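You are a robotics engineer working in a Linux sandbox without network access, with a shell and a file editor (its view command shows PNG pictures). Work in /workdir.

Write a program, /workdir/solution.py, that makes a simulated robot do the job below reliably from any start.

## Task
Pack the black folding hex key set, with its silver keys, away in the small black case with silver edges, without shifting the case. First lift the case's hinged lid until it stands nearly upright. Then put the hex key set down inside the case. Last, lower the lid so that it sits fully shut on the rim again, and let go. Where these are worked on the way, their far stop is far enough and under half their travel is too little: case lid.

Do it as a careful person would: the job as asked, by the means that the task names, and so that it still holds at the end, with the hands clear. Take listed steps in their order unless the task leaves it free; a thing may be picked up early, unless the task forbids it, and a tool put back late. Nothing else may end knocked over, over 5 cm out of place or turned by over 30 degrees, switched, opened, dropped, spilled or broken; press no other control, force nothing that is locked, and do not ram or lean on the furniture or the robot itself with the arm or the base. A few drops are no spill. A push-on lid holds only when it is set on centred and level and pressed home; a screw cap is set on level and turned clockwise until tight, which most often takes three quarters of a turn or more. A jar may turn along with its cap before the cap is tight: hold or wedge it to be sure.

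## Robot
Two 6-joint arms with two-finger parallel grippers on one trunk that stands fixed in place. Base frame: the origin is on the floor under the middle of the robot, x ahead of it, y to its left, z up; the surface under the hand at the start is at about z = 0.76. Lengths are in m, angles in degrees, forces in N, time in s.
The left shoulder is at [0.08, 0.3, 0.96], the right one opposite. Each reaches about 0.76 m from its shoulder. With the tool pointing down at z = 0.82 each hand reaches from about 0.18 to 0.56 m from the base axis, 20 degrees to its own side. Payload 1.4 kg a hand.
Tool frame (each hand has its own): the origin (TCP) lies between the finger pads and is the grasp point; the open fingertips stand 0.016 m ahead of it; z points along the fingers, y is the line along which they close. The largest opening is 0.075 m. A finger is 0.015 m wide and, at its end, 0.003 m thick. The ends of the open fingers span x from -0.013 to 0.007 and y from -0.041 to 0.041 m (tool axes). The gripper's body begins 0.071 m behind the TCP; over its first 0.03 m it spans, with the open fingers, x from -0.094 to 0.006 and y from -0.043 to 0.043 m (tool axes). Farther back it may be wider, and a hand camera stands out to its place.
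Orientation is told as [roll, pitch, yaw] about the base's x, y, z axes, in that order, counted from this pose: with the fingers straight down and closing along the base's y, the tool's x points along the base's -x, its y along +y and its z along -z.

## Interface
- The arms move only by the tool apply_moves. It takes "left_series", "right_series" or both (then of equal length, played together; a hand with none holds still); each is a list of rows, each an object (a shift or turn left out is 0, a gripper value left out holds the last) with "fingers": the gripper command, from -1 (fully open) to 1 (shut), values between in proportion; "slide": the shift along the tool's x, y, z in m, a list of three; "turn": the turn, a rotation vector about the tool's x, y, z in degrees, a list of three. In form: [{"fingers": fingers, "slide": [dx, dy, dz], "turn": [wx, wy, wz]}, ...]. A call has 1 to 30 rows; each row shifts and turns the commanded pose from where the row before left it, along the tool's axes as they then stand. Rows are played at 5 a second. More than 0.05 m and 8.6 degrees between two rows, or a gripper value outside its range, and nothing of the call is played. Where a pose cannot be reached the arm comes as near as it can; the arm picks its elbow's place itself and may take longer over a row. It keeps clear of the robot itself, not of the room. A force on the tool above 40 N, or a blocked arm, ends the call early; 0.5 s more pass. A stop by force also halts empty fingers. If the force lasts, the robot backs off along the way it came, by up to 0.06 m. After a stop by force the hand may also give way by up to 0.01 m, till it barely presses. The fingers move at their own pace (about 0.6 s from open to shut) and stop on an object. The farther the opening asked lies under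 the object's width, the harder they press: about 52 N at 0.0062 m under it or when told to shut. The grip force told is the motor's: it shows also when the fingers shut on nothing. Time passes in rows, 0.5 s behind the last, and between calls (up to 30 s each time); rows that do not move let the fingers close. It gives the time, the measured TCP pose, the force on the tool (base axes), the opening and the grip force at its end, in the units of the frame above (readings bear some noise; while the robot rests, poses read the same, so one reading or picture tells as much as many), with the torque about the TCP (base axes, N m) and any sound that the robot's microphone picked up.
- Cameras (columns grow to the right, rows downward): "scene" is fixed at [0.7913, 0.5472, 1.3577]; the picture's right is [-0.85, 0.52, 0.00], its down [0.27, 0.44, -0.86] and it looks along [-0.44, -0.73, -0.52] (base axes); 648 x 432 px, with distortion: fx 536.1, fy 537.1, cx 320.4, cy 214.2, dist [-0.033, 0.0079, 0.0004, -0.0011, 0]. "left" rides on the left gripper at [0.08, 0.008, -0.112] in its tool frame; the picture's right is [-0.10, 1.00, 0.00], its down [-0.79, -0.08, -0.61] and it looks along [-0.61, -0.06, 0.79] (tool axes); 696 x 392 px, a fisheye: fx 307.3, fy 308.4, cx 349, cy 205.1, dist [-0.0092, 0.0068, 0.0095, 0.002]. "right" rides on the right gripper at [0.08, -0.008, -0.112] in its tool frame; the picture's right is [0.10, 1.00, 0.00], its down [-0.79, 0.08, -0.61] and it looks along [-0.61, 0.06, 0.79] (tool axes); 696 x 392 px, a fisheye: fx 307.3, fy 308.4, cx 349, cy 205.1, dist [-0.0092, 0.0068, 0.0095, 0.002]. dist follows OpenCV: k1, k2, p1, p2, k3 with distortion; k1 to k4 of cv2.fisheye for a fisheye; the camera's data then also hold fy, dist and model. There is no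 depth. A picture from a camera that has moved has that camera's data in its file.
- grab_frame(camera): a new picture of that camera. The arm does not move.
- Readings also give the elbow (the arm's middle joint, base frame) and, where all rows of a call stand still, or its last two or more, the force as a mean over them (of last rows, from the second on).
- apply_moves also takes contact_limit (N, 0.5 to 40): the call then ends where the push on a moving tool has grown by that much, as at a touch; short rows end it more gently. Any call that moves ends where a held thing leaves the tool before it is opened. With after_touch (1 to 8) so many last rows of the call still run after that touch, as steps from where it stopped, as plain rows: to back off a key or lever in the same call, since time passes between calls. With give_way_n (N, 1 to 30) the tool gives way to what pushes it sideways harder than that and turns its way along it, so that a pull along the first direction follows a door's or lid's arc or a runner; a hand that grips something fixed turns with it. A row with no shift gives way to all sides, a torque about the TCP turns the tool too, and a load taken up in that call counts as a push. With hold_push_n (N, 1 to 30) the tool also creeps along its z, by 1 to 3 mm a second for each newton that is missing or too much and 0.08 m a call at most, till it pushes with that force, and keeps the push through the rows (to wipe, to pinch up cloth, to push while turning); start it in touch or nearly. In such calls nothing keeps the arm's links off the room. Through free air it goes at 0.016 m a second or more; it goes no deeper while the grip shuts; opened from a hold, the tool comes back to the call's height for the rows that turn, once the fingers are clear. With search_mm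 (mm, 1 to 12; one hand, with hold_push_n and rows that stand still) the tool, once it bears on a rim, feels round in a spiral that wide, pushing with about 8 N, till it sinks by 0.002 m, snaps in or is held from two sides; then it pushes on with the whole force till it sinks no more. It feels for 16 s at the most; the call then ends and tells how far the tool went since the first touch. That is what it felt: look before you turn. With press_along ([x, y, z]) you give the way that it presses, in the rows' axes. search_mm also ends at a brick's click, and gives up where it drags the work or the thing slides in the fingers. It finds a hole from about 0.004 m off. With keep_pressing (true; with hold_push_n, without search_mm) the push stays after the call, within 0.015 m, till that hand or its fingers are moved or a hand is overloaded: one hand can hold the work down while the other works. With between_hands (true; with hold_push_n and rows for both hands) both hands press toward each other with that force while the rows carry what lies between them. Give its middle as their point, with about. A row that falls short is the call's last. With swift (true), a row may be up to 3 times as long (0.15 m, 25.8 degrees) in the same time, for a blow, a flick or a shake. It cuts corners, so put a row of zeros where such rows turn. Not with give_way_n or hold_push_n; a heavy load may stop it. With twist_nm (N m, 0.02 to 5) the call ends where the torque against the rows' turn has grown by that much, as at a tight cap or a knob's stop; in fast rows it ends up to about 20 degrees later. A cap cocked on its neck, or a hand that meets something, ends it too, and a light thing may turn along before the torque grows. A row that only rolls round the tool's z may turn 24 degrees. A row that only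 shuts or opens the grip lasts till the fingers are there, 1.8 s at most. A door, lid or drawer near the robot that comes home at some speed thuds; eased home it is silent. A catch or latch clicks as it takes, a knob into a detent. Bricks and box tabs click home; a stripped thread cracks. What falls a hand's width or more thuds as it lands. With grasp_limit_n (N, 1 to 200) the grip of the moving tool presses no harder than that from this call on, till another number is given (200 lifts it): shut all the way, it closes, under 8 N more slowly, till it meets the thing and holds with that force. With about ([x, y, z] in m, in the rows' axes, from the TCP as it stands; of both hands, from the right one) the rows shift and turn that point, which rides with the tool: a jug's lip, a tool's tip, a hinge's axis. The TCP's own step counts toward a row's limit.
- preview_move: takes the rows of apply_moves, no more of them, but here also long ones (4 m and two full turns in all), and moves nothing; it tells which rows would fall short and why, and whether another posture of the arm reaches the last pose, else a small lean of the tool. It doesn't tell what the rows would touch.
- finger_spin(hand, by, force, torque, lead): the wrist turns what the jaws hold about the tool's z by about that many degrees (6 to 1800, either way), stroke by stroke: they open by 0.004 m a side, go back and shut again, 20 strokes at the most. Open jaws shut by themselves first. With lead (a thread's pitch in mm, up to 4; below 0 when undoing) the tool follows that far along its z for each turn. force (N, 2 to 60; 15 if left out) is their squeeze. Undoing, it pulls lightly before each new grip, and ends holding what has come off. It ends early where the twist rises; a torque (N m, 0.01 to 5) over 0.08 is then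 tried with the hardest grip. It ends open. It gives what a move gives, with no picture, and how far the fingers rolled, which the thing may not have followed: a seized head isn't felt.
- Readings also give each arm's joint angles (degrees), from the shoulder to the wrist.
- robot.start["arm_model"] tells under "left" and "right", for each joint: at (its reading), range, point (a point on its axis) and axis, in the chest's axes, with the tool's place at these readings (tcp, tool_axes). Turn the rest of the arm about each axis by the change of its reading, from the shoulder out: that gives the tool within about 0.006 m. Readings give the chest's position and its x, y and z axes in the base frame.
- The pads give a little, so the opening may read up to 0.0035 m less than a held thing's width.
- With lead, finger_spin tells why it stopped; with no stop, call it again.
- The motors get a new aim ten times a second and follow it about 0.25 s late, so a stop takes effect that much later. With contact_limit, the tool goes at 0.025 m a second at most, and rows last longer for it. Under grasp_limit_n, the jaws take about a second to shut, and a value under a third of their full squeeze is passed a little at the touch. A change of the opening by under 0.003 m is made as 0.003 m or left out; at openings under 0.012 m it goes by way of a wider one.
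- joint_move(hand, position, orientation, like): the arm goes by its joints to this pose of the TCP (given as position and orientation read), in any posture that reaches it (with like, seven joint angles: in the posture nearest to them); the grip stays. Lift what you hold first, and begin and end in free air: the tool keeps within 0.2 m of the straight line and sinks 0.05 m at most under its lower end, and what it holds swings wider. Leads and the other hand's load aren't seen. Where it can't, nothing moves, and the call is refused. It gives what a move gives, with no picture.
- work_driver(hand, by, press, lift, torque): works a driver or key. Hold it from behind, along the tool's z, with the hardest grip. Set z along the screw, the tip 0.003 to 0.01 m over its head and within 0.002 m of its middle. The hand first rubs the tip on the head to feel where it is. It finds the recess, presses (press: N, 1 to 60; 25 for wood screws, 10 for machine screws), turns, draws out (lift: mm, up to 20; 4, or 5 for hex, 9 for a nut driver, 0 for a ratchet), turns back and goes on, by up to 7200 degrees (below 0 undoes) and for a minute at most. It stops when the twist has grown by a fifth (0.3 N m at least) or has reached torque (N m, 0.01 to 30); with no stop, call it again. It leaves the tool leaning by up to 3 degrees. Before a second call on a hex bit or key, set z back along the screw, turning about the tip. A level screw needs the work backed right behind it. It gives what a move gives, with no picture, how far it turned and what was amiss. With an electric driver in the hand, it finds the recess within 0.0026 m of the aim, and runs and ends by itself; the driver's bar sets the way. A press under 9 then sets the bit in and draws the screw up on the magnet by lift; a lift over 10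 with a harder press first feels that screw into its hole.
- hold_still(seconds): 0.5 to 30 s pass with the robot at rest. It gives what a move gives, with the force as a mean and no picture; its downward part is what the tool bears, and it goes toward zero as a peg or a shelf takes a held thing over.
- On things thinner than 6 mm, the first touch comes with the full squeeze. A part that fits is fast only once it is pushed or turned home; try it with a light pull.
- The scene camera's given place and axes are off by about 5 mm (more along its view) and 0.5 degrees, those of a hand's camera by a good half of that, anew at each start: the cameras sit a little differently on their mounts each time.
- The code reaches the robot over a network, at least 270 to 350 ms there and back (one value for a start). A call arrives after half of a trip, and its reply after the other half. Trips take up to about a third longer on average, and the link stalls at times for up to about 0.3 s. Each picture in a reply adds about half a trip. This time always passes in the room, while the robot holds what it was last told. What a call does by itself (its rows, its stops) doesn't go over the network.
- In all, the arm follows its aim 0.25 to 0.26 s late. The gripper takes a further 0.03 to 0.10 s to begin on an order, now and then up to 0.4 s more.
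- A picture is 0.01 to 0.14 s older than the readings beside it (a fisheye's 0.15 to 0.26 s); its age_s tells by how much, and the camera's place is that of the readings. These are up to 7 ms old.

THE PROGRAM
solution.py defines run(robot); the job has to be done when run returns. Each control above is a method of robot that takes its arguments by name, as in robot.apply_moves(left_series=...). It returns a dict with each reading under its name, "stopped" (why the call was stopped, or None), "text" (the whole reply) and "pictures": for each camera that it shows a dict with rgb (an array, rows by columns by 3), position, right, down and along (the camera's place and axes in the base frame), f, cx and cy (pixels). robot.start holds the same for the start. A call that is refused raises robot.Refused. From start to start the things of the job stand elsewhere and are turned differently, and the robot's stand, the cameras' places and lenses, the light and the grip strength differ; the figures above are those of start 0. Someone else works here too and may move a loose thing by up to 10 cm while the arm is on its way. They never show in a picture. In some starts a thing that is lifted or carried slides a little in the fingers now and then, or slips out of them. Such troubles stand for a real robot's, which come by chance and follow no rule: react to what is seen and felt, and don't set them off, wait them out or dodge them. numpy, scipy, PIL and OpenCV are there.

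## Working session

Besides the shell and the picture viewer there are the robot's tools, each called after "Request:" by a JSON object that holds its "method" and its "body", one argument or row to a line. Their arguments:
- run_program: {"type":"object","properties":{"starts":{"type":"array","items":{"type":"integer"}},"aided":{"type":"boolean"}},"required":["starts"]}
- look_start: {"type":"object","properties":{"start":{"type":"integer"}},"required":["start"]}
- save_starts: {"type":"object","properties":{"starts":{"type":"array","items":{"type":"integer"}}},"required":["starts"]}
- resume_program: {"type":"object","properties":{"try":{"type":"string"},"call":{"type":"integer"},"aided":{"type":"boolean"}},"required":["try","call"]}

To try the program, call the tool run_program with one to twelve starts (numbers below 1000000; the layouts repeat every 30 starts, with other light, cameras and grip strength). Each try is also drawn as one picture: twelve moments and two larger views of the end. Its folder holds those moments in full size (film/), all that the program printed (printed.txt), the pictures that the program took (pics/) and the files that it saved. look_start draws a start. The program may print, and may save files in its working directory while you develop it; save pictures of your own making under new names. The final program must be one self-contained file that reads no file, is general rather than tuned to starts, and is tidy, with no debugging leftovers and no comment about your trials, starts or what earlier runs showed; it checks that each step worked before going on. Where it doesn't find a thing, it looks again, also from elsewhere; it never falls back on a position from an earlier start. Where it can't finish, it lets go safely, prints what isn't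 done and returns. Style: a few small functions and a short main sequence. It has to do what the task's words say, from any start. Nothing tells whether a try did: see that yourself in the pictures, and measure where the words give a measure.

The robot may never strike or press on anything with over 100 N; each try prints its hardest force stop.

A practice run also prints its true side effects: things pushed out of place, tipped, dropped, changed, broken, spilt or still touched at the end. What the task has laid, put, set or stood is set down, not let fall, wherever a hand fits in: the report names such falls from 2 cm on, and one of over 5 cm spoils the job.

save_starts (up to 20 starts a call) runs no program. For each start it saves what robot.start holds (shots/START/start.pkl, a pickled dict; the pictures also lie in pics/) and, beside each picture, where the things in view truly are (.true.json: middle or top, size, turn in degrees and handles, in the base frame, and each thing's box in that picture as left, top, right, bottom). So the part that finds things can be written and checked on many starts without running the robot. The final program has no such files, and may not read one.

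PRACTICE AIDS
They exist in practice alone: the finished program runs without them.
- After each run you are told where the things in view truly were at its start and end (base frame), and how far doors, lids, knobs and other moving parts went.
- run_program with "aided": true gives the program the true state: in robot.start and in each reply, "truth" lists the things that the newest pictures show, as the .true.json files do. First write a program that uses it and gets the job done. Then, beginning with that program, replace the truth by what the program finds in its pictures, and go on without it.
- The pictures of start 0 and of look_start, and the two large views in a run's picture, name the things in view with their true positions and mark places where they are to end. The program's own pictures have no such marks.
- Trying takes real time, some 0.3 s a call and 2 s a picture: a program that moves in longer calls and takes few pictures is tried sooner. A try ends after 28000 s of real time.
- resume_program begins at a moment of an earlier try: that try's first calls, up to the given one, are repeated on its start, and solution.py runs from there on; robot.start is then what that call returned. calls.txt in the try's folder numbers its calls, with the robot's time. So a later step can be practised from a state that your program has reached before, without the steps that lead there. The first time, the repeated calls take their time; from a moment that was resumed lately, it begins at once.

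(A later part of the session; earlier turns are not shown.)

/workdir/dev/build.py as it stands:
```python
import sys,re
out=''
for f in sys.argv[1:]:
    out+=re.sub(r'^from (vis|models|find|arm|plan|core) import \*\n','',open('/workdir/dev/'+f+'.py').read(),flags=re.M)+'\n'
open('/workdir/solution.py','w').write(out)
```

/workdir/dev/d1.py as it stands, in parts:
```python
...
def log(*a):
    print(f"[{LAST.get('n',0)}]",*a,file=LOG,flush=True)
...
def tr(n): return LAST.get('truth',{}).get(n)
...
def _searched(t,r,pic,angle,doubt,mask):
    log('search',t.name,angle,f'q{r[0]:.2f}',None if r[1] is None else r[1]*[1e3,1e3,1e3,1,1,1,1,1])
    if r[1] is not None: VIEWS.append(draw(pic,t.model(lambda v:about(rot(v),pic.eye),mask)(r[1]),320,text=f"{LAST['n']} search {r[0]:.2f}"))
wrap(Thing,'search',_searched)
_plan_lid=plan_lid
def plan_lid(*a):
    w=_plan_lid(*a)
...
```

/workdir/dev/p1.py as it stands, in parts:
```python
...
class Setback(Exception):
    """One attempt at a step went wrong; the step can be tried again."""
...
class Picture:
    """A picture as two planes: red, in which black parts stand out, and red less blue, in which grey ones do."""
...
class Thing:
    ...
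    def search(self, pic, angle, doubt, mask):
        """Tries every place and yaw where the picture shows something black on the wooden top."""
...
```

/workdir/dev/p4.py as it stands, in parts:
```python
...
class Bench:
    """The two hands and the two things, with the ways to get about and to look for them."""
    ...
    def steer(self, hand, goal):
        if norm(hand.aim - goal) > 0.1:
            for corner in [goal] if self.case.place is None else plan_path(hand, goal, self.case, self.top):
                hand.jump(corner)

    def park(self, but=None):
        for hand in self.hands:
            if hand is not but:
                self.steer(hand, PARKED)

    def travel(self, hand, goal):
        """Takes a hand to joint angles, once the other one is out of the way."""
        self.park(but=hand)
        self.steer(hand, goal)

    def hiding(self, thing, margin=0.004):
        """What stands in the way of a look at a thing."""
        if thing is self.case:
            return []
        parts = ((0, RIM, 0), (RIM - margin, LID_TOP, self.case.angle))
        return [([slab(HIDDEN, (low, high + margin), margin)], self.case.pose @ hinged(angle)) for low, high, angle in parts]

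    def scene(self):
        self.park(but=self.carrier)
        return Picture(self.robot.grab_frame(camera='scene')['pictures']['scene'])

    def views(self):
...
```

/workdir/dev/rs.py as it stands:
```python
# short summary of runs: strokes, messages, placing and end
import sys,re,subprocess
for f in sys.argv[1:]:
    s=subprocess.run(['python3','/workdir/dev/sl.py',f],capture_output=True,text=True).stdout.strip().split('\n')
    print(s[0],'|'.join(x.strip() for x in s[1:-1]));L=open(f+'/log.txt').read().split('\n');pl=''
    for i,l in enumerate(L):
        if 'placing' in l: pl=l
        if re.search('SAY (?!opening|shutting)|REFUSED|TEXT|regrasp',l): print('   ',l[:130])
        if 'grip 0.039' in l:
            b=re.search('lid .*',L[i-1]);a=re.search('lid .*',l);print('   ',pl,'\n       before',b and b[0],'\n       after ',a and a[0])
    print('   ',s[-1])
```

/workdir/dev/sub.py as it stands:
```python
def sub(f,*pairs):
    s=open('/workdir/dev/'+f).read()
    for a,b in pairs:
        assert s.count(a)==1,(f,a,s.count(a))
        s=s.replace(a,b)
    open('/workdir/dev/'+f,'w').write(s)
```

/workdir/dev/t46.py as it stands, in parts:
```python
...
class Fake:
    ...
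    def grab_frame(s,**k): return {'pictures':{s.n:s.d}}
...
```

```bash
cd /workdir; sed -n '/^\[123\]/,$p' runs/044_start373/log.txt | cut -c1-170 | awk 'NR<16 || /case \[-[5-9]|case \[-1[0-9]/' | head -40; echo; grep -n 'y-349' runs/044_start384/log.txt | head -1; grep -B6 -A4 -m1 'y-349' runs/044_start384/log.txt | cut -c1-170; echo; sed -n '/^\[15[0-9]\]/,$p' runs/044_start389/log.txt | cut -c1-170 | head -24
```

```text
[123] search hex key set 0 q0.17 [524.6 -221.4 760.0 478.6 0.0 0.0 -0.0 0.0]
[123] search hex key set 90 q0.00 [843.8 59.6 760.0 228.1 0.0 0.0 0.0 90.0]
[123] search hex key set -90 q0.00 [845.9 62.1 760.0 407.6 0.1 -0.0 -0.0 -90.0]
[123] search hex key set 180 q0.17 [757.6 192.2 760.0 434.6 0.0 -0.0 -0.0 180.0]
[123] plan push left 0.1 -3.0 [-35.6 32.9 -14.2 0.2 1.0 -2.8]
[124] l grip 0.075 {} -> 0.0751 lid 88 case [-9.8 -1.0 0.0] y-4 hex [-7.8 4.4 15.0] y-7 t0
[125] l travel [-20.0 38.0 43.0 52.0 -26.0 16.0] [0.1 -0.5 0.5 -0.5 0.4 -0.4] 
[127] l case 12 q0.76 [-8.7 4.3 -0.5 -4.5 0.1 0.4 -0.6 3.6] a87.6 lid 88 case [-9.8 -1.0 0.0] y-4 hex [-7.8 4.4 15.0] y-7 t0
[128] l grip 0 {} -> 0.0 lid 88 case [-9.8 -1.0 0.0] y-4 hex [-7.8 4.4 15.0] y-7 t0
[130] l travel [-12.0 53.0 37.0 32.0 -49.0 24.0] [0.1 -0.6 -0.1 -0.3 0.3 -0.2] 
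[131]   move [0.0 0.8 -3.1] 0.0 [5.0 0.2 0.9] lid 88 case [-9.8 -1.0 0.0] y-4 hex [-7.8 4.4 15.0] y-7 t0
[133] l case 3 q0.81 [-0.6 -0.0 -0.6 -0.2 0.1 -0.0 -0.4 -0.1] a87.5 lid 88 case [-9.8 -1.0 0.0] y-4 hex [-7.8 4.4 15.0] y-7 t0
[134]   move [-1.5 -0.9 -0.7] 0.0 [-4.0 1.1 -1.3] lid 88 case [-9.8 -1.0 0.0] y-4 hex [-7.8 4.4 15.0] y-7 t0
[136] l case 3 q0.79 [-0.5 0.4 -0.2 -0.1 0.0 -0.0 -0.1 0.2] a87.7 lid 88 case [-9.8 -1.0 0.0] y-4 hex [-7.8 4.4 15.0] y-7 t0
[138]   move [-0.9 1.5 -0.5] 0.0 [-3.7 0.6 0.2] lid 88 case [-9.8 -1.0 0.0] y-4 hex [-7.8 4.4 15.0] y-7 t0
[139]   move [1.4 1.8 0.6] 0.0 [13.9 -3.0 1.0] lid 87 case [-9.8 -1.0 0.0] y-4 hex [-7.8 4.4 15.0] y-7 t0
[140]   move [2.1 0.9 0.4] 0.0 [7.1 -1.0 0.7] lid 82 case [-9.8 -1.0 0.0] y-4 hex [-7.8 4.4 15.0] y-7 t0
[141]   move [0.1 0.8 0.4] 0.0 [-8.5 3.6 -2.7] lid 77 case [-9.8 -1.0 0.0] y-4 hex [-7.8 4.4 15.0] y-7 t0
[142]   move [1.0 0.6 0.6] 0.0 [10.8 -1.7 1.1] lid 71 case [-10.7 -1.5 0.0] y-4 hex [-7.0 5.0 15.0] y-7 t0
[143]   move [1.4 0.3 0.9] 0.0 [7.7 -1.6 1.3] lid 66 case [-10.7 -1.5 0.0] y-4 hex [-7.0 5.0 15.0] y-7 t0
[144]   move [-0.1 -2.1 -0.3] 0.0 [6.7 -0.2 0.4] lid 59 case [-10.7 -1.5 0.0] y-4 hex [-7.0 5.0 15.0] y-7 t0
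[145]   move [-0.0 -0.9 1.2] 0.0 [7.0 -2.6 1.6] lid 52 case [-10.7 -1.5 0.0] y-4 hex [-7.0 5.0 15.0] y-7 t0
[146]   move [-1.8 -1.5 -0.3] 0.0 [12.1 -4.0 0.9] lid 44 case [-10.7 -1.5 0.0] y-4 hex [-7.0 5.0 15.0] y-7 t0
[147]   move [-0.6 -0.6 1.1] 0.0 [10.8 -2.0 0.7] lid 38 case [-10.7 -1.5 0.0] y-4 hex [-7.0 5.0 15.0] y-7 t0
[148]   move [-0.3 -0.1 -0.9] 0.0 [8.2 -2.6 0.2] lid 31 case [-10.7 -1.5 0.0] y-4 hex [-7.0 5.0 15.0] y-7 t0
[149]   move [-1.1 -0.5 -0.1] 0.0 [0.0 1.4 -0.8] lid 24 case [-10.7 -1.5 0.0] y-4 hex [-7.0 5.0 15.0] y-7 t0
[150]   move [-0.7 0.1 -1.2] 0.0 [2.2 -0.6 1.6] lid 17 case [-10.7 -1.5 0.0] y-4 hex [-7.0 5.0 15.0] y-7 t0
[151]   move [0.1 0.2 0.7] 0.0 [2.8 -1.2 1.0] lid 12 case [-10.7 -1.5 0.0] y-4 hex [-7.0 5.0 15.0] y-7 t0
[152]   move [-0.3 -0.4 0.7] 0.0 [2.1 -0.1 1.2] lid 6 case [-10.7 -1.5 0.0] y-4 hex [-7.0 5.0 15.0] y-7 t0
[153]   move [-0.2 -0.2 -0.7] 0.0 [-0.6 0.6 2.0] lid -0 case [-10.7 -1.5 0.0] y-4 hex [-7.0 5.0 15.0] y-7 t0
[154]   move [3.2 -2.3 4.1] 0.0 [1.5 -0.6 1.9] lid -0 case [-10.7 -1.5 0.0] y-4 hex [-7.0 5.0 15.0] y-7 t0
[155]   move [4.5 -2.1 5.5] 0.0 [5.3 -3.7 2.1] lid -0 case [-10.7 -1.5 0.0] y-4 hex [-7.0 5.0 15.0] y-7 t0
[156]   move [2.4 -2.5 4.8] 0.0 [3.3 -1.9 2.1] lid -0 case [-10.7 -1.5 0.0] y-4 hex [-7.0 5.0 15.0] y-7 t0
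[157]   move [2.2 -1.3 3.9] 0.0 [0.1 0.6 2.6] lid -0 case [-10.7 -1.5 0.0] y-4 hex [-7.0 5.0 15.0] y-7 t0
[158]   move [2.7 -1.4 5.1] 0.0 [7.9 -4.0 2.3] lid -0 case [-10.7 -1.5 0.0] y-4 hex [-7.0 5.0 15.0] y-7 t0
[159]   move [3.0 -2.7 3.7] 0.0 [1.8 -0.9 3.0] lid -0 case [-10.7 -1.5 0.0] y-4 hex [-7.0 5.0 15.0] y-7 t0
[160]   move [-8.2 5.3 -12.5] 0.0 [-7.6 3.0 -3.2] lid -0 case [-10.7 -1.5 0.0] y-4 hex [-7.0 5.0 15.0] y-7 t0
[164] l case 12 q0.90 [1.5 2.1 0.3 0.8 0.2 0.0 0.1 0.2] a0.2 lid -0 case [-10.7 -1.5 0.0] y-4 hex [-7.0 5.0 15.0] y-7 t0
[165] end lid -0 case [-10.7 -1.5 0.0] y-4 hex [-7.0 5.0 15.0] y-7 t0

55:[68] l hex  12 q0.69 [-4.2 7.2 -0.3 -0.2 -0.0 -0.0 -0.1 0.0] a0.0 lid 87 case [75.5 31.7 0.0] y-349 hex [-166.7 -122.2 10.0] y-9 t0
[61]   move [-0.0 -2.3 3.2] 0.0 [10.1 -1.9 -3.7] lid 87 case [-0.1 1.0 0.0] y-1 hex [-62.6 -122.2 10.0] y3 t0
[62] l travel [-8.0 33.0 63.0 35.0 -27.0 -65.0] [-0.1 0.1 -0.1 -0.9 -0.3 0.3] 
[64] l case 12 q0.81 [0.4 1.8 0.5 -0.2 -0.1 -0.2 -0.1 17.1] a87.1 lid 87 case [-0.1 1.0 0.0] y-1 hex [-62.6 -122.2 10.0] y3 t0
[64] pickplan left 11.2 [34.6 41.1 -0.2 7.1 0.0 -1.5 -10.4 22.1 6.2 6.2]
[65] l grip 0.075 {} -> 0.075 lid 87 case [-0.1 1.0 0.0] y-1 hex [-62.6 -122.2 10.0] y3 t0
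[66] l travel [-14.0 55.0 37.0 39.0 -1.0 -2.0] [0.2 -0.9 0.8 -0.4 -0.3 -0.1] 
[68] l hex  12 q0.69 [-4.2 7.2 -0.3 -0.2 -0.0 -0.0 -0.1 0.0] a0.0 lid 87 case [75.5 31.7 0.0] y-349 hex [-166.7 -122.2 10.0] y-9 t0
[68] pickplan left 10.4 [22.0 42.3 -0.5 2.7 0.0 4.6 -8.0 21.7 6.9 3.6]
[69] l grip 0.04892221232226807 {} -> 0.049 lid 87 case [75.5 31.7 0.0] y-349 hex [-166.7 -122.2 10.0] y-9 t0
[70] l travel [-15.0 53.0 57.0 15.0 5.0 -13.0] [0.2 0.8 -0.4 0.3 -0.1 0.2] 
[72] l hex  3 q0.72 [1.7 0.0 0.4 0.1 0.1 -0.2 0.1 0.0] a0.0 lid 87 case [75.5 31.7 0.0] y-349 hex [-166.7 -122.2 10.0] y-9 t0

[150]   move [1.5 -3.2 5.9] 0.0 [-0.8 0.2 2.1] lid -0 case [-3.6 -5.2 0.0] y-1 hex [-2.3 4.6 15.0] y7 t0
[151]   move [1.9 -3.3 4.5] 0.0 [-2.7 2.9 3.2] lid -0 case [-4.4 -5.8 0.0] y-1 hex [-1.5 5.2 16.0] y7 t0
[152]   move [1.9 -3.4 4.9] 0.0 [-0.3 -0.6 5.7] lid -0 case [-4.4 -5.8 0.0] y-1 hex [-1.5 5.2 15.0] y7 t0
[153]   move [1.5 -3.3 4.7] 0.0 [-1.0 1.9 3.6] lid -0 case [-4.4 -5.8 0.0] y-1 hex [-1.5 5.2 15.0] y7 t0
[154]   move [-3.5 8.0 -15.9] 0.0 [0.3 -1.7 -2.0] lid -0 case [-3.6 -5.2 0.0] y0 hex [-2.2 4.6 15.0] y6 t0
[156] l travel [-61.0 30.0 66.0 38.0 -3.0 55.0] [0.1 -0.4 -0.1 -0.2 0.3 -0.1] 
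[158] l case 12 q0.62 [-1.2 -3.8 2.2 -0.2 -0.7 0.5 0.3 -9.2] a2.8 lid -0 case [-3.6 -5.2 0.0] y0 hex [-2.2 4.6 15.0] y6 t0
[158] plan push right 0.0 -3.0 [-4.9 83.6 -68.7 0.0 1.0 0.0]
[159] r grip 0.075 {} -> 0.0749 lid -0 case [-3.6 -5.2 0.0] y0 hex [-2.2 4.6 15.0] y6 t0
[161] r travel [12.0 0.0 97.0 57.0 18.0 -56.0] [-0.3 -0.7 0.6 -0.5 -0.5 0.3] 
[163] r case 12 q0.92 [-0.2 2.9 1.3 0.4 0.4 -0.4 0.1 0.1] a0.1 lid -0 case [-3.6 -5.2 0.0] y0 hex [-2.2 4.6 15.0] y6 t0
[164] r grip 0 {} -> 0.0 lid -0 case [-3.6 -5.2 0.0] y0 hex [-2.2 4.6 15.0] y6 t0
[165] r travel [21.0 14.0 85.0 54.0 -0.0 -20.0] [-0.4 -0.6 0.5 0.2 0.2 -0.2] 
[166]   move [0.1 -0.7 0.4] 0.0 [-0.5 -1.5 2.1] lid -0 case [-3.6 -5.2 0.0] y0 hex [-2.2 4.6 15.0] y6 t0
[168] r case 3 q0.90 [-0.3 1.4 0.5 0.0 -0.2 0.2 0.1 0.2] a0.3 lid -0 case [-3.6 -5.2 0.0] y0 hex [-2.2 4.6 15.0] y6 t0
[169]   move [-1.6 -0.0 -1.2] 0.0 [3.3 1.2 1.2] lid -0 case [-3.6 -5.2 0.0] y0 hex [-2.2 4.6 15.0] y6 t0
[171] r case 3 q0.88 [0.1 -0.2 1.2 0.1 0.0 -0.0 0.0 0.1] a0.3 lid -0 case [-3.6 -5.2 0.0] y0 hex [-2.2 4.6 15.0] y6 t0
[172]   move [1.0 0.7 -1.0] 0.0 [-3.6 -0.8 -0.7] lid -0 case [-3.6 -5.2 0.0] y0 hex [-2.2 4.6 15.0] y6 t0
[173]   move [-1.4 -1.5 0.3] 0.0 [-0.4 0.5 1.0] lid -0 case [-3.6 -5.2 0.0] y0 hex [-2.2 4.6 15.0] y6 t0
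[174]   move [-1.8 -0.7 3.1] 0.0 [-0.8 -0.8 2.7] lid -0 case [-3.6 -5.2 0.0] y0 hex [-2.2 4.6 15.0] y6 t0
[175]   move [-2.1 0.0 2.5] 0.0 [-1.0 -0.7 5.0] lid -0 case [-3.6 -5.2 0.0] y0 hex [-2.2 4.6 15.0] y6 t0
[176]   move [-1.9 -0.6 2.5] 0.0 [-3.8 -1.7 4.2] lid -0 case [-3.6 -5.2 0.0] y0 hex [-2.2 4.6 15.0] y6 t0
[177]   move [-1.9 -0.8 2.5] 0.0 [-1.2 -0.3 6.9] lid -0 case [-3.6 -5.2 0.0] y0 hex [-2.2 4.6 15.0] y6 t0
[178]   move [-1.3 -1.0 2.5] 0.0 [-2.2 0.2 7.9] lid -0 case [-3.6 -5.2 0.0] y0 hex [-2.2 4.6 15.0] y6 t0
```

```bash
cd /workdir; sed -n '/^\[112\]/,/^\[123\]/p' runs/044_start373/log.txt | cut -c1-170; sed -n '118,125p' runs/044_start373/calls.txt | cut -c1-260; ls runs/044_start373 runs/044_start373/film
```

```text
[112] l load q0.48 [0.2 0.0 -0.7 0.2 1.0 0.1]  lid 88 case [-0.9 -0.5 0.0] y0 hex [-8.2 2.2 115.0] y1 t10
[112] placing [0.1 2.2 7.3 -8.7 0.2] low 52 mid [-8.7 0.2 65.3]
[113]   move [0.2 0.2 0.6] 30.4 [13.2 -8.4 0.8] lid 88 case [-0.9 -0.5 0.0] y0 hex [-6.8 1.8 116.0] y2 t9
[115]   move [0.5 0.7 2.8] 30.4 [5.7 -4.7 -1.0] lid 88 case [-0.9 -0.5 0.0] y0 hex [-7.2 0.5 93.0] y1 t9
[117]   move [-0.3 -0.2 -1.0] 30.4 [-0.9 1.2 -4.0] lid 88 case [-0.9 -0.5 0.0] y0 hex [-6.7 -0.4 65.0] y1 t9
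[118] l grip 0.039 {} -> 0.0354 lid 88 case [-1.2 -1.9 0.0] y1 hex [-8.3 4.6 16.0] y-7 t0
[119]   move [3.9 -3.8 12.0] 39.4 [8.9 -6.7 0.4] lid 88 case [-9.8 -1.0 0.0] y-4 hex [-7.8 4.4 15.0] y-7 t0
[120]   move [2.0 -1.5 0.3] 39.4 [-0.3 -0.1 -1.0] lid 88 case [-9.8 -1.0 0.0] y-4 hex [-7.8 4.4 15.0] y-7 t0
[123] search hex key set 0 q0.17 [524.6 -221.4 760.0 478.6 0.0 0.0 -0.0 0.0]
118 216.8 s apply_moves
119 219.3 s apply_moves
120 221.9 s apply_moves
121 223.6 s joint_move
122 225.7 s joint_move
123 226.0 s grab_frame
124 232.0 s apply_moves
125 234.2 s joint_move
runs/044_start373:
calls.txt
film
film.png
joints.pkl
log.txt
looks.pkl
pics
printed.txt
solution.py
views.png

runs/044_start373/film:
00_0s.png
01_13s.png
02_32s.png
03_49s.png
04_66s.png
05_92s.png
06_110s.png
07_157s.png
08_187s.png
09_222s.png
10_271s.png
11_306s.png
```

```bash
cd /workdir/dev; mkdir -p old/044 && cp p?.py old/044/; cat > e5.py <<'EOF'
from sub import sub
sub('p4.py',('''        self.park(but=hand)
        self.steer(hand, goal)

    def hiding''','''        self.park(but=hand)
        self.watch()
        self.steer(hand, goal)

    def watch(self):
        """Notes if the scene camera shows that someone has moved the case. An arm may hide it, so only a clear sight counts."""
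        case = self.case
        if case.place is not None:
            score, x = case.search(Picture(self.robot.grab_frame(camera='scene')['pictures']['scene']), case.angle, 0.5, [])
            if score > 0.6 and 0.03 < norm(x[:3] - case.place) < 0.14:
                case.place, case.yaw, case.only_spotted = x[:3], x[3], True
                raise Setback('the case has been moved')

    def hiding'''))
sub('d1.py',("_plan_lid=plan_lid\n","""_watch=Bench.watch
def _w(b):
    LAST['watch']=b.case.place;_watch(b)
Bench.watch=_w
_plan_lid=plan_lid
"""),("""    log('search',t.name""","""    if LAST.get('watch') is not None and t.name=='case':
        p=LAST.pop('watch');c=tr('instrument case')
        log('WATCH',f'a{angle:.0f} q{r[0]:.2f}','' if r[1] is None else f"d{norm(r[1][:3]-p)*1e3:.0f} true{norm(r[1][:2]-c['centre'][:2])*1e3 if c else -1:.0f} y{(r[1][3]-t.yaw+180)%360-180:.0f}");return
    log('search',t.name"""))
EOF
python3 e5.py; cd ..; python3 dev/build.py p1 p2 p3 p4 d1; grep -l 'case \[-\?[4-9][0-9]\.\|case \[[-0-9.]* -\?[4-9][0-9]\.' runs/0[34]*/log.txt | tr '\n' ' '
```

```text
runs/034_start158/log.txt runs/034_start175/log.txt runs/038_start301/log.txt runs/038_start303/log.txt runs/041_start317/log.txt runs/041_start319/log.txt runs/041_start346/log.txt runs/043_start365/log.txt runs/044_start384/log.txt 
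```

Request:
{"method": "run_program", "body": {
  "starts": [384,365,301,303,158,175],
  "aided": true
}}

```text
start 384: the program ran to its end; ended at 367 s after 181 calls; force stops 0; side effects: none; picture: runs/045_start384/film.png
truly, at the start (base frame, m): case lid middle [0.636, 0.032, 0.861], turned to -0.0 degrees (shut 0.0, open 88.0); folding hex key set middle [0.711, 0.146, 0.77], turned 177.0 degrees; instrument case middle [0.636, 0.032, 0.805], turned 175.0 degrees; cycle key middle [0.518, -0.356, 0.82], slid to -0.0 (shut 0.0, open 0.003); close key middle [0.541, -0.333, 0.82], slid to -0.0 (shut 0.0, open 0.003); printed wedge middle [0.347, -0.204, 0.764], turned -135.0 degrees; open key middle [0.564, -0.31, 0.82], slid to -0.0 (shut 0.0, open 0.003); claw driver middle [0.537, -0.368, 0.788], turned -135.0 degrees; steel base plate middle [0.39, -0.491, 0.766], turned -135.0 degrees; wooden test cylinder middle [0.689, -0.414, 0.815], turned -135.0 degrees; thinnest hex key middle [0.696, 0.138, 0.782], turned to 17.0 degrees (shut 0.0, open 180.0); thin hex key middle [0.7, 0.142, 0.782], turned to 13.0 degrees (shut 0.0, open 180.0); thick hex key middle [0.704, 0.147, 0.781], turned to 9.0 degrees (shut 0.0, open 180.0); thickest hex key middle [0.708, 0.153, 0.779], turned to 3.8 degrees (shut 0.0, open 180.0); flat mailer middle [0.474, -0.647, 0.781], turned -107.0 degrees; driver mains cord middle [0.737, -0.487, 0.917]
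truly, at the end (base frame, m): case lid middle [0.636, 0.031, 0.861], turned to -0.0 degrees (shut 0.0, open 88.0); folding hex key set middle [0.626, 0.033, 0.775], turned 174.0 degrees; instrument case middle [0.636, 0.031, 0.805], turned 174.0 degrees; mode switch middle [0.491, -0.386, 0.823], slid to 0.0 (shut 0.0, open 0.016); printed wedge middle [0.347, -0.204, 0.764], turned -135.0 degrees; cycle key middle [0.518, -0.356, 0.82], slid to -0.0 (shut 0.0, open 0.003); close key middle [0.541, -0.333, 0.82], slid to -0.0 (shut 0.0, open 0.003); driver power switch middle [0.52, -0.416, 0.823], slid to 0.0 (shut 0.0, open 0.016); open key middle [0.564, -0.31, 0.82], slid to -0.0 (shut 0.0, open 0.003); steel base plate middle [0.39, -0.491, 0.766], turned -135.0 degrees; claw driver middle [0.537, -0.368, 0.788], turned -135.0 degrees
truly, parts that move: case lid turns from 0 (shut) to 88 (open) degrees: -0 at the start, -0 to 87.9 on the way, -0 at the end; cycle key slides from 0 (shut) to 3 (open) mm: -0 at the start, -0 to -0 on the way, -0 at the end; close key slides from 0 (shut) to 3 (open) mm: -0 at the start, -0 to -0 on the way, -0 at the end; open key slides from 0 (shut) to 3 (open) mm: -0 at the start, -0 to -0 on the way, -0 at the end; thinnest hex key turns from 0 (shut) to 180 (open) degrees: 17 at the start, 16.7 to 17 on the way, 16.7 at the end; thin hex key turns from 0 (shut) to 180 (open) degrees: 13 at the start, 12.3 to 13 on the way, 12.3 at the end; thick hex key turns from 0 (shut) to 180 (open) degrees: 9 at the start, 6.3 to 9 on the way, 6.3 at the end; thickest hex key turns from 0 (shut) to 180 (open) degrees: 3.8 at the start, -0 to 3.8 on the way, -0 at the end

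start 365: the program ran to its end; ended at 419 s after 187 calls; force stops 0; side effects: none; picture: runs/045_start365/film.png
truly, at the start (base frame, m): case lid middle [0.366, -0.174, 0.861], turned to -0.0 degrees (shut 0.0, open 88.0); folding hex key set middle [0.274, -0.051, 0.77], turned -145.0 degrees; instrument case middle [0.366, -0.173, 0.805], turned 32.0 degrees; mode switch middle [0.42, -0.315, 0.823], slid to 0.0 (shut 0.0, open 0.016); cycle key middle [0.447, -0.286, 0.82], slid to -0.0 (shut 0.0, open 0.003); driver power switch middle [0.45, -0.345, 0.823], slid to 0.0 (shut 0.0, open 0.016); close key middle [0.47, -0.262, 0.82], slid to -0.0 (shut 0.0, open 0.003); claw driver middle [0.467, -0.297, 0.788], turned -135.0 degrees; open key middle [0.494, -0.239, 0.82], slid to -0.0 (shut 0.0, open 0.003); steel base plate middle [0.319, -0.421, 0.766], turned -135.0 degrees; wooden test cylinder middle [0.619, -0.343, 0.815], turned -135.0 degrees; printed wedge middle [0.276, -0.134, 0.764], turned -135.0 degrees; socket middle [0.558, 0.091, 0.774], turned -135.0 degrees; thinnest hex key middle [0.267, -0.067, 0.782], turned to 17.0 degrees (shut 0.0, open 180.0); thin hex key middle [0.268, -0.061, 0.782], turned to 13.0 degrees (shut 0.0, open 180.0); flat mailer middle [0.403, -0.576, 0.781], turned -107.0 degrees
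truly, at the end (base frame, m): case lid middle [0.336, -0.216, 0.861], turned to -0.0 degrees (shut 0.0, open 88.0); instrument case middle [0.336, -0.216, 0.805], turned 32.0 degrees; mode switch middle [0.42, -0.315, 0.823], slid to 0.0 (shut 0.0, open 0.016); cycle key middle [0.447, -0.286, 0.82], slid to -0.0 (shut 0.0, open 0.003); driver power switch middle [0.45, -0.345, 0.823], slid to 0.0 (shut 0.0, open 0.016); close key middle [0.47, -0.262, 0.82], slid to -0.0 (shut 0.0, open 0.003); open key middle [0.494, -0.239, 0.82], slid to -0.0 (shut 0.0, open 0.003); steel base plate middle [0.319, -0.421, 0.766], turned -135.0 degrees; claw driver middle [0.467, -0.297, 0.788], turned -135.0 degrees; printed wedge middle [0.276, -0.134, 0.764], turned -135.0 degrees; plain carton middle [0.378, -0.658, 1.02], turned -107.0 degrees; supply carton middle [0.388, -0.654, 0.894], turned -107.0 degrees; flat mailer middle [0.403, -0.576, 0.781], turned -107.0 degrees; wooden test cylinder middle [0.619, -0.343, 0.815], turned -135.0 degrees; driver mains cord middle [0.667, -0.416, 0.917]
truly, parts that move: case lid turns from 0 (shut) to 88 (open) degrees: -0 at the start, -0 to 88 on the way, -0 at the end; mode switch slides from 0 (shut) to 16 (open) mm: 0 at the start, 0 to 0 on the way, 0 at the end; cycle key slides from 0 (shut) to 3 (open) mm: -0 at the start, -0 to -0 on the way, -0 at the end; driver power switch slides from 0 (shut) to 16 (open) mm: 0 at the start, 0 to 0 on the way, 0 at the end; close key slides from 0 (shut) to 3 (open) mm: -0 at the start, -0 to -0 on the way, -0 at the end; open key slides from 0 (shut) to 3 (open) mm: -0 at the start, -0 to -0 on the way, -0 at the end; thinnest hex key turns from 0 (shut) to 180 (open) degrees: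 17 at the start, 16.7 to 17 on the way, 16.7 at the end; thin hex key turns from 0 (shut) to 180 (open) degrees: 13 at the start, 12.5 to 13 on the way, 12.5 at the end

start 301: the program ran to its end; ended at 629 s after 275 calls; force stops 0; side effects: none; picture: runs/045_start301/film.png
truly, at the start (base frame, m): case lid middle [0.375, -0.174, 0.861], turned to -0.0 degrees (shut 0.0, open 88.0); folding hex key set middle [0.46, -0.081, 0.77], turned -125.0 degrees; instrument case middle [0.375, -0.174, 0.805], turned 135.0 degrees; mode switch middle [0.42, -0.315, 0.823], slid to 0.0 (shut 0.0, open 0.016); cycle key middle [0.447, -0.286, 0.82], slid to -0.0 (shut 0.0, open 0.003); driver power switch middle [0.45, -0.345, 0.823], slid to 0.0 (shut 0.0, open 0.016); close key middle [0.47, -0.262, 0.82], slid to -0.0 (shut 0.0, open 0.003); claw driver middle [0.467, -0.297, 0.788], turned -135.0 degrees; open key middle [0.494, -0.239, 0.82], slid to -0.0 (shut 0.0, open 0.003); steel base plate middle [0.319, -0.421, 0.766], turned -135.0 degrees; thinnest hex key middle [0.459, -0.098, 0.782], turned to 17.0 degrees (shut 0.0, open 180.0); wooden test cylinder middle [0.619, -0.343, 0.815], turned -135.0 degrees; thin hex key middle [0.457, -0.093, 0.782], turned to 13.0 degrees (shut 0.0, open 180.0); printed wedge middle [0.276, -0.134, 0.764], turned -135.0 degrees; thick hex key middle [0.455, -0.087, 0.781], turned to 9.0 degrees (shut 0.0, open 180.0); thickest hex key middle [0.452, -0.08, 0.779], turned to 3.8 degrees (shut 0.0, open 180.0)
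truly, at the end (base frame, m): case lid middle [0.375, -0.174, 0.861], turned to -0.0 degrees (shut 0.0, open 88.0); folding hex key set middle [0.376, -0.18, 0.775], turned 143.0 degrees; instrument case middle [0.375, -0.174, 0.805], turned 135.0 degrees; mode switch middle [0.42, -0.315, 0.823], slid to 0.0 (shut 0.0, open 0.016); cycle key middle [0.447, -0.286, 0.82], slid to -0.0 (shut 0.0, open 0.003); driver power switch middle [0.45, -0.345, 0.823], slid to 0.0 (shut 0.0, open 0.016); close key middle [0.47, -0.262, 0.82], slid to -0.0 (shut 0.0, open 0.003); thinnest hex key middle [0.359, -0.179, 0.787], turned to 16.5 degrees (shut 0.0, open 180.0); thin hex key middle [0.365, -0.177, 0.786], turned to 12.2 degrees (shut 0.0, open 180.0); thick hex key middle [0.371, -0.175, 0.785], turned to 6.1 degrees (shut 0.0, open 180.0); open key middle [0.494, -0.239, 0.82], slid to -0.0 (shut 0.0, open 0.003); thickest hex key middle [0.378, -0.172, 0.782], turned to -0.0 degrees (shut 0.0, open 180.0); steel base plate middle [0.319, -0.421, 0.766], turned -135.0 degrees; claw driver middle [0.467, -0.297, 0.788], turned -135.0 degrees; printed wedge middle [0.276, -0.134, 0.764], turned -135.0 degrees; plain carton middle [0.378, -0.658, 1.02], turned -107.0 degrees
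truly, parts that move: case lid turns from 0 (shut) to 88 (open) degrees: -0 at the start, -0 to 87.9 on the way, -0 at the end; mode switch slides from 0 (shut) to 16 (open) mm: 0 at the start, 0 to 0 on the way, 0 at the end; cycle key slides from 0 (shut) to 3 (open) mm: -0 at the start, -0 to -0 on the way, -0 at the end; driver power switch slides from 0 (shut) to 16 (open) mm: 0 at the start, 0 to 0 on the way, 0 at the end; close key slides from 0 (shut) to 3 (open) mm: -0 at the start, -0 to -0 on the way, -0 at the end; open key slides from 0 (shut) to 3 (open) mm: -0 at the start, -0 to -0 on the way, -0 at the end; thinnest hex key turns from 0 (shut) to 180 (open) degrees: 17 at the start, 16.5 to 17 on the way, 16.5 at the end; thin hex key turns from 0 (shut) to 180 (open) degrees: 13 at the start, 12.2 to 13 on the way, 12.2 at the end

start 303: the program ran to its end; ended at 658 s after 269 calls; force stops 0; side effects: none; picture: runs/045_start303/film.png
truly, at the start (base frame, m): case lid middle [0.565, -0.101, 0.861], turned to -0.0 degrees (shut 0.0, open 88.0); folding hex key set middle [0.348, -0.106, 0.77], turned 48.0 degrees; instrument case middle [0.565, -0.101, 0.805], turned -90.0 degrees; cycle key middle [0.447, -0.356, 0.82], slid to -0.0 (shut 0.0, open 0.003); close key middle [0.47, -0.333, 0.82], slid to -0.0 (shut 0.0, open 0.003); mode switch middle [0.42, -0.386, 0.823], slid to 0.0 (shut 0.0, open 0.016); open key middle [0.494, -0.31, 0.82], slid to -0.0 (shut 0.0, open 0.003); claw driver middle [0.467, -0.368, 0.788], turned -135.0 degrees; driver power switch middle [0.45, -0.416, 0.823], slid to 0.0 (shut 0.0, open 0.016); printed wedge middle [0.276, -0.204, 0.764], turned -135.0 degrees; thickest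 hex key middle [0.356, -0.108, 0.779], turned to 3.8 degrees (shut 0.0, open 180.0); thick hex key middle [0.354, -0.101, 0.781], turned to 9.0 degrees (shut 0.0, open 180.0); steel base plate middle [0.319, -0.491, 0.766], turned -135.0 degrees; thin hex key middle [0.352, -0.095, 0.782], turned to 13.0 degrees (shut 0.0, open 180.0); thinnest hex key middle [0.351, -0.089, 0.782], turned to 17.0 degrees (shut 0.0, open 180.0); wooden test cylinder middle [0.619, -0.414, 0.815], turned -135.0 degrees
truly, at the end (base frame, m): case lid middle [0.563, -0.1, 0.861], turned to -0.0 degrees (shut 0.0, open 88.0); instrument case middle [0.563, -0.1, 0.805], turned -86.0 degrees; mode switch middle [0.42, -0.386, 0.823], slid to 0.0 (shut 0.0, open 0.016); cycle key middle [0.447, -0.356, 0.82], slid to -0.0 (shut 0.0, open 0.003); close key middle [0.47, -0.333, 0.82], slid to -0.0 (shut 0.0, open 0.003); driver power switch middle [0.45, -0.416, 0.823], slid to 0.0 (shut 0.0, open 0.016); open key middle [0.494, -0.31, 0.82], slid to -0.0 (shut 0.0, open 0.003); printed wedge middle [0.276, -0.204, 0.764], turned -135.0 degrees; claw driver middle [0.467, -0.368, 0.788], turned -135.0 degrees; steel base plate middle [0.319, -0.491, 0.766], turned -135.0 degrees; wooden test cylinder middle [0.619, -0.414, 0.815], turned -135.0 degrees; plain carton middle [0.378, -0.729, 1.02], turned -107.0 degrees
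truly, parts that move: case lid turns from 0 (shut) to 88 (open) degrees: -0 at the start, -0 to 88 on the way, -0 at the end; cycle key slides from 0 (shut) to 3 (open) mm: -0 at the start, -0 to -0 on the way, -0 at the end; close key slides from 0 (shut) to 3 (open) mm: -0 at the start, -0 to -0 on the way, -0 at the end; mode switch slides from 0 (shut) to 16 (open) mm: 0 at the start, 0 to 0 on the way, 0 at the end; open key slides from 0 (shut) to 3 (open) mm: -0 at the start, -0 to -0 on the way, -0 at the end; driver power switch slides from 0 (shut) to 16 (open) mm: 0 at the start, 0 to 0 on the way, 0 at the end; thickest hex key turns from 0 (shut) to 180 (open) degrees: 3.8 at the start, 0.8 to 3.8 on the way, 0.8 at the end; thick hex key turns from 0 (shut) to 180 (open) degrees: 9 at the start, 0.4 to 9 on the way, 0.4 at the end

start 158: the program ran to its end; ended at 412 s after 182 calls; force stops 0; side effects: none; picture: runs/045_start158/film.png
truly, at the start (base frame, m): case lid middle [0.728, 0.059, 0.861], turned to -0.0 degrees (shut 0.0, open 88.0); folding hex key set middle [0.554, -0.016, 0.77], turned 95.0 degrees; instrument case middle [0.728, 0.059, 0.805], turned 93.0 degrees; cycle key middle [0.482, -0.392, 0.82], slid to -0.0 (shut 0.0, open 0.003); mode switch middle [0.455, -0.421, 0.823], slid to 0.0 (shut 0.0, open 0.016); open key middle [0.529, -0.345, 0.82], slid to -0.0 (shut 0.0, open 0.003); printed wedge middle [0.312, -0.24, 0.764], turned -135.0 degrees; claw driver middle [0.502, -0.403, 0.788], turned -135.0 degrees; driver power switch middle [0.485, -0.451, 0.823], slid to 0.0 (shut 0.0, open 0.016); steel base plate middle [0.354, -0.527, 0.766], turned -135.0 degrees; wooden test cylinder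 middle [0.654, -0.449, 0.815], turned -135.0 degrees; thin hex key middle [0.549, -0.005, 0.782], turned to 13.0 degrees (shut 0.0, open 180.0); thick hex key middle [0.555, -0.008, 0.781], turned to 9.0 degrees (shut 0.0, open 180.0); thinnest hex key middle [0.544, -0.002, 0.782], turned to 17.0 degrees (shut 0.0, open 180.0); thickest hex key middle [0.561, -0.011, 0.779], turned to 3.8 degrees (shut 0.0, open 180.0); driver mains cord middle [0.702, -0.522, 0.917]
truly, at the end (base frame, m): case lid middle [0.716, 0.061, 0.861], turned to -0.0 degrees (shut 0.0, open 88.0); instrument case middle [0.716, 0.061, 0.805], turned 90.0 degrees; printed wedge middle [0.312, -0.24, 0.764], turned -135.0 degrees; mode switch middle [0.455, -0.421, 0.823], slid to 0.0 (shut 0.0, open 0.016); cycle key middle [0.482, -0.392, 0.82], slid to -0.0 (shut 0.0, open 0.003); close key middle [0.506, -0.368, 0.82], slid to -0.0 (shut 0.0, open 0.003); driver power switch middle [0.485, -0.451, 0.823], slid to 0.0 (shut 0.0, open 0.016); open key middle [0.529, -0.345, 0.82], slid to -0.0 (shut 0.0, open 0.003); claw driver middle [0.502, -0.403, 0.788], turned -135.0 degrees; steel base plate middle [0.354, -0.527, 0.766], turned -135.0 degrees
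truly, parts that move: case lid turns from 0 (shut) to 88 (open) degrees: -0 at the start, -0 to 88 on the way, -0 at the end; cycle key slides from 0 (shut) to 3 (open) mm: -0 at the start, -0 to -0 on the way, -0 at the end; mode switch slides from 0 (shut) to 16 (open) mm: 0 at the start, 0 to 0 on the way, 0 at the end; open key slides from 0 (shut) to 3 (open) mm: -0 at the start, -0 to -0 on the way, -0 at the end; driver power switch slides from 0 (shut) to 16 (open) mm: 0 at the start, 0 to 0 on the way, 0 at the end; thin hex key turns from 0 (shut) to 180 (open) degrees: 13 at the start, 12.6 to 13 on the way, 12.6 at the end; thick hex key turns from 0 (shut) to 180 (open) degrees: 9 at the start, 6.7 to 9 on the way, 6.7 at the end; thinnest hex key turns from 0 (shut) to 180 (open) degrees: 17 at the start, 16.8 to 17 on the way, 16.8 at the end

start 175: the program ran to its end; ended at 442 s after 184 calls; force stops 0; side effects: none; picture: runs/045_start175/film.png
truly, at the start (base frame, m): case lid middle [0.65, 0.025, 0.861], turned to -0.0 degrees (shut 0.0, open 88.0); folding hex key set middle [0.503, -0.042, 0.77], turned -147.0 degrees; instrument case middle [0.65, 0.025, 0.805], turned 89.0 degrees; mode switch middle [0.526, -0.351, 0.823], slid to 0.0 (shut 0.0, open 0.016); cycle key middle [0.553, -0.321, 0.82], slid to -0.0 (shut 0.0, open 0.003); printed wedge middle [0.383, -0.169, 0.764], turned -135.0 degrees; driver power switch middle [0.556, -0.38, 0.823], slid to 0.0 (shut 0.0, open 0.016); close key middle [0.576, -0.298, 0.82], slid to -0.0 (shut 0.0, open 0.003); steel base plate middle [0.425, -0.456, 0.766], turned -135.0 degrees; claw driver middle [0.573, -0.332, 0.788], turned -135.0 degrees; open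 key middle [0.6, -0.274, 0.82], slid to -0.0 (shut 0.0, open 0.003); thinnest hex key middle [0.495, -0.057, 0.782], turned to 17.0 degrees (shut 0.0, open 180.0); thin hex key middle [0.496, -0.052, 0.782], turned to 13.0 degrees (shut 0.0, open 180.0); thick hex key middle [0.496, -0.045, 0.781], turned to 9.0 degrees (shut 0.0, open 180.0); thickest hex key middle [0.496, -0.038, 0.779], turned to 3.8 degrees (shut 0.0, open 180.0); wooden test cylinder middle [0.725, -0.378, 0.815], turned -135.0 degrees
truly, at the end (base frame, m): case lid middle [0.643, 0.027, 0.861], turned to -0.0 degrees (shut 0.0, open 88.0); instrument case middle [0.643, 0.027, 0.805], turned 90.0 degrees; mode switch middle [0.526, -0.351, 0.823], slid to 0.0 (shut 0.0, open 0.016); printed wedge middle [0.383, -0.169, 0.764], turned -135.0 degrees; cycle key middle [0.553, -0.321, 0.82], slid to -0.0 (shut 0.0, open 0.003); steel base plate middle [0.425, -0.456, 0.766], turned -135.0 degrees; driver power switch middle [0.556, -0.38, 0.823], slid to 0.0 (shut 0.0, open 0.016); close key middle [0.576, -0.298, 0.82], slid to -0.0 (shut 0.0, open 0.003); claw driver middle [0.573, -0.332, 0.788], turned -135.0 degrees; open key middle [0.6, -0.274, 0.82], slid to -0.0 (shut 0.0, open 0.003); plain carton middle [0.484, -0.694, 1.02], turned -107.0 degrees
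truly, parts that move: case lid turns from 0 (shut) to 88 (open) degrees: -0 at the start, -0 to 88 on the way, -0 at the end; mode switch slides from 0 (shut) to 16 (open) mm: 0 at the start, 0 to 0 on the way, 0 at the end; cycle key slides from 0 (shut) to 3 (open) mm: -0 at the start, -0 to -0 on the way, -0 at the end; driver power switch slides from 0 (shut) to 16 (open) mm: 0 at the start, 0 to 0 on the way, 0 at the end; close key slides from 0 (shut) to 3 (open) mm: -0 at the start, -0 to -0 on the way, -0 at the end; open key slides from 0 (shut) to 3 (open) mm: -0 at the start, -0 to -0 on the way, -0 at the end; thinnest hex key turns from 0 (shut) to 180 (open) degrees: 17 at the start, 16.7 to 17 on the way, 16.7 at the end; thin hex key turns from 0 (shut) to 180 (open) degrees: 13 at the start, 12.4 to 13 on the way, 12.4 at the end
```

```bash
cd /workdir; for d in runs/045*; do echo $d $(grep WATCH $d/log.txt | awk '{printf "%s%s/%s ", $4, $5, ($7=="y0"||$7=="y-0"||$7=="y1"||$7=="y-1"||$7=="y2"||$7=="y-2")?"":$7}'); done; python3 dev/rs.py runs/045*30[13] runs/045*365 | cut -c1-230
```

```text
runs/045_start158 q0.95d2/ q0.95d0/ q0.95d7/ q0.78d12/ q0.78d12/ q0.87d10/ q0.87d10/ q0.87d11/ q0.87d11/ q0.88d14/ q0.85d11/ q0.87d13/ q0.86d6/
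runs/045_start175 q0.94d0/ q0.94d0/ q0.94d7/ q0.73d9/ q0.73d7/ q0.82d7/ q0.83d6/ q0.83d6/ q0.84d6/ q0.84d7/ q0.85d5/ q0.85d5/ q0.81d8/
runs/045_start301 q0.77d0/ q0.77d0/ q0.76d0/ q0.77d0/ q0.77d0/ q0.77d0/ q0.77d0/ q0.77d0/ q0.77d0/ q0.77d0/ q0.40d9/y6 q0.77d0/ q0.77d0/ q0.76d0/ q0.77d0/ q0.77d0/ q0.77d0/ q0.76d0/ q0.77d0/ q0.78d0/ q0.77d0/ q0.77d6/ q0.87d8/ q0.86d7/ q0.54d5/ q0.61d3/ q0.84d2/ q0.73d4/ q0.45d2/ q0.64d10/ q0.83d3/ q0.83d2/ q0.79d5/
runs/045_start303 q0.75d0/ q0.75d1/ q0.74d5/ q0.67d6/ q0.68d10/ q0.63d2/ q0.61d5/ q0.62d5/ q0.61d5/ q0.64d3/y3 q0.64d3/y3 q0.65d3/y3 q0.65d3/y3 q0.64d3/y3 q0.66d4/y3 q0.65d4/y3 q0.63d4/y3 q0.62d4/y3 q0.62d4/y3 q0.65d6/y3 q0.65d4/ q0.66d4/ q0.61d8/
runs/045_start365 q0.91d0/ q0.91d0/ q0.90d6/ q0.90d49/ q0.89d0/ q0.89d3/ q0.79d6/ q0.79d3/ q0.79d7/ q0.68d5/ q0.65d4/ q0.71d4/ q0.71d5/ q0.67d3/ q0.65d1/ q0.65d7/ q0.89d5/
runs/045_start384 q0.82d0/ q0.82d0/ q0.83d14/ q0.72d7/ q0.74d7/ q0.75d9/ q0.65d7/ q0.66d8/ q0.66d8/ q0.67d8/ q0.68d5/ q0.68d5/ q0.70d5/ q0.67d9/
== runs/045_start301 113 pinch r p-23 s0.1 g47 -0->47 d[-1.  1.] y0 z0|144 lift l p11 s0.0 g86 47->87 d[0. 0.] y0 z0|233 push r p58 s0.1 g-3 88->-0 d[0. 0.] y0 z2
    [16] SAY finding the things: the hex key set was not where it had been
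    [60] SAY finding the things: the hex key set was not where it had been
    [107] SAY finding the things: the hex key set was not where it had been
    [224] placing [0.4 22.9 10.8 -6.5 -0.2] low 31 mid [-6.5 -0.2 59.8] 
       before lid 87 case [-0.7 0.7 0.0] y0 hex [-1.4 -1.4 70.0] y-1 t18 
       after  lid 88 case [0.0 0.0 0.0] y0 hex [-6.4 3.5 15.0] y8 t0
    [275] end lid -0 case [0.0 0.0 0.0] y0 hex [-4.9 3.5 15.0] y8 t0
== runs/045_start303 10 pinch r p50 s0.0 g47 -0->34 d[-0. -2.] y2 z0 [the held thing left the tool]|35 lift r p12 s0.1 g86 34->85 d[0. 0.] y0 z0|225 push l p25 s-0.3 g-3 88->-0 d[ 0. -1.] y0 z0
    [95] SAY putting the hex key set in: stopped (right hand): the held thing left the tool; the commanded pose is now the measured on
    [109] regrasp 10.8 right [15.3 -34.2 0.3 9.4 11.8 -250.0 66.2 89.1]
    [123] SAY putting the hex key set in: the hex key set was not clearly seen from close by
    [127] regrasp 10.5 right [13.5 -32.9 0.4 8.7 10.8 -250.0 96.8 87.1]
    [214] placing [178.7 -46.9 167.1 5.1 -0.7] low 15 mid [5.1 -0.7 57.3] 
       before lid 86 case [-0.0 -1.0 0.0] y4 hex [-1.7 4.1 54.0] y-180 t125 
       after  lid 88 case [-1.0 -1.0 0.0] y4 hex [-5.7 4.4 15.0] y-177 t179
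    [269] end lid -0 case [-1.0 -2.0 0.0] y4 hex [-5.6 5.4 15.0] y-177 t179
== runs/045_start365 12 pinch r p-21 s0.0 g47 -0->-0 d[-46. -22.] y0 z0 [the case was not clearly seen from close]|25 draw r p-30 s0.3 g47 -0->50 d[-1.  2.] y0 z0|58 lift r p16 s0.0 g86 50->88 d[0. 1.] y0 z0|147 push l p48 s-0.0 g
    [139] placing [175.7 43.4 -13.1 -2.4 4.2] low 4 mid [-2.4 4.2 44.9] 
       before lid 88 case [-47.2 -18.9 0.0] y0 hex [-5.1 3.2 49.0] y177 t38 
       after  lid 88 case [-47.4 -21.1 0.0] y1 hex [2.4 5.6 15.0] y177 t0
    [187] end lid -0 case [-48.2 -20.6 0.0] y0 hex [2.9 6.5 15.0] y177 t0
```

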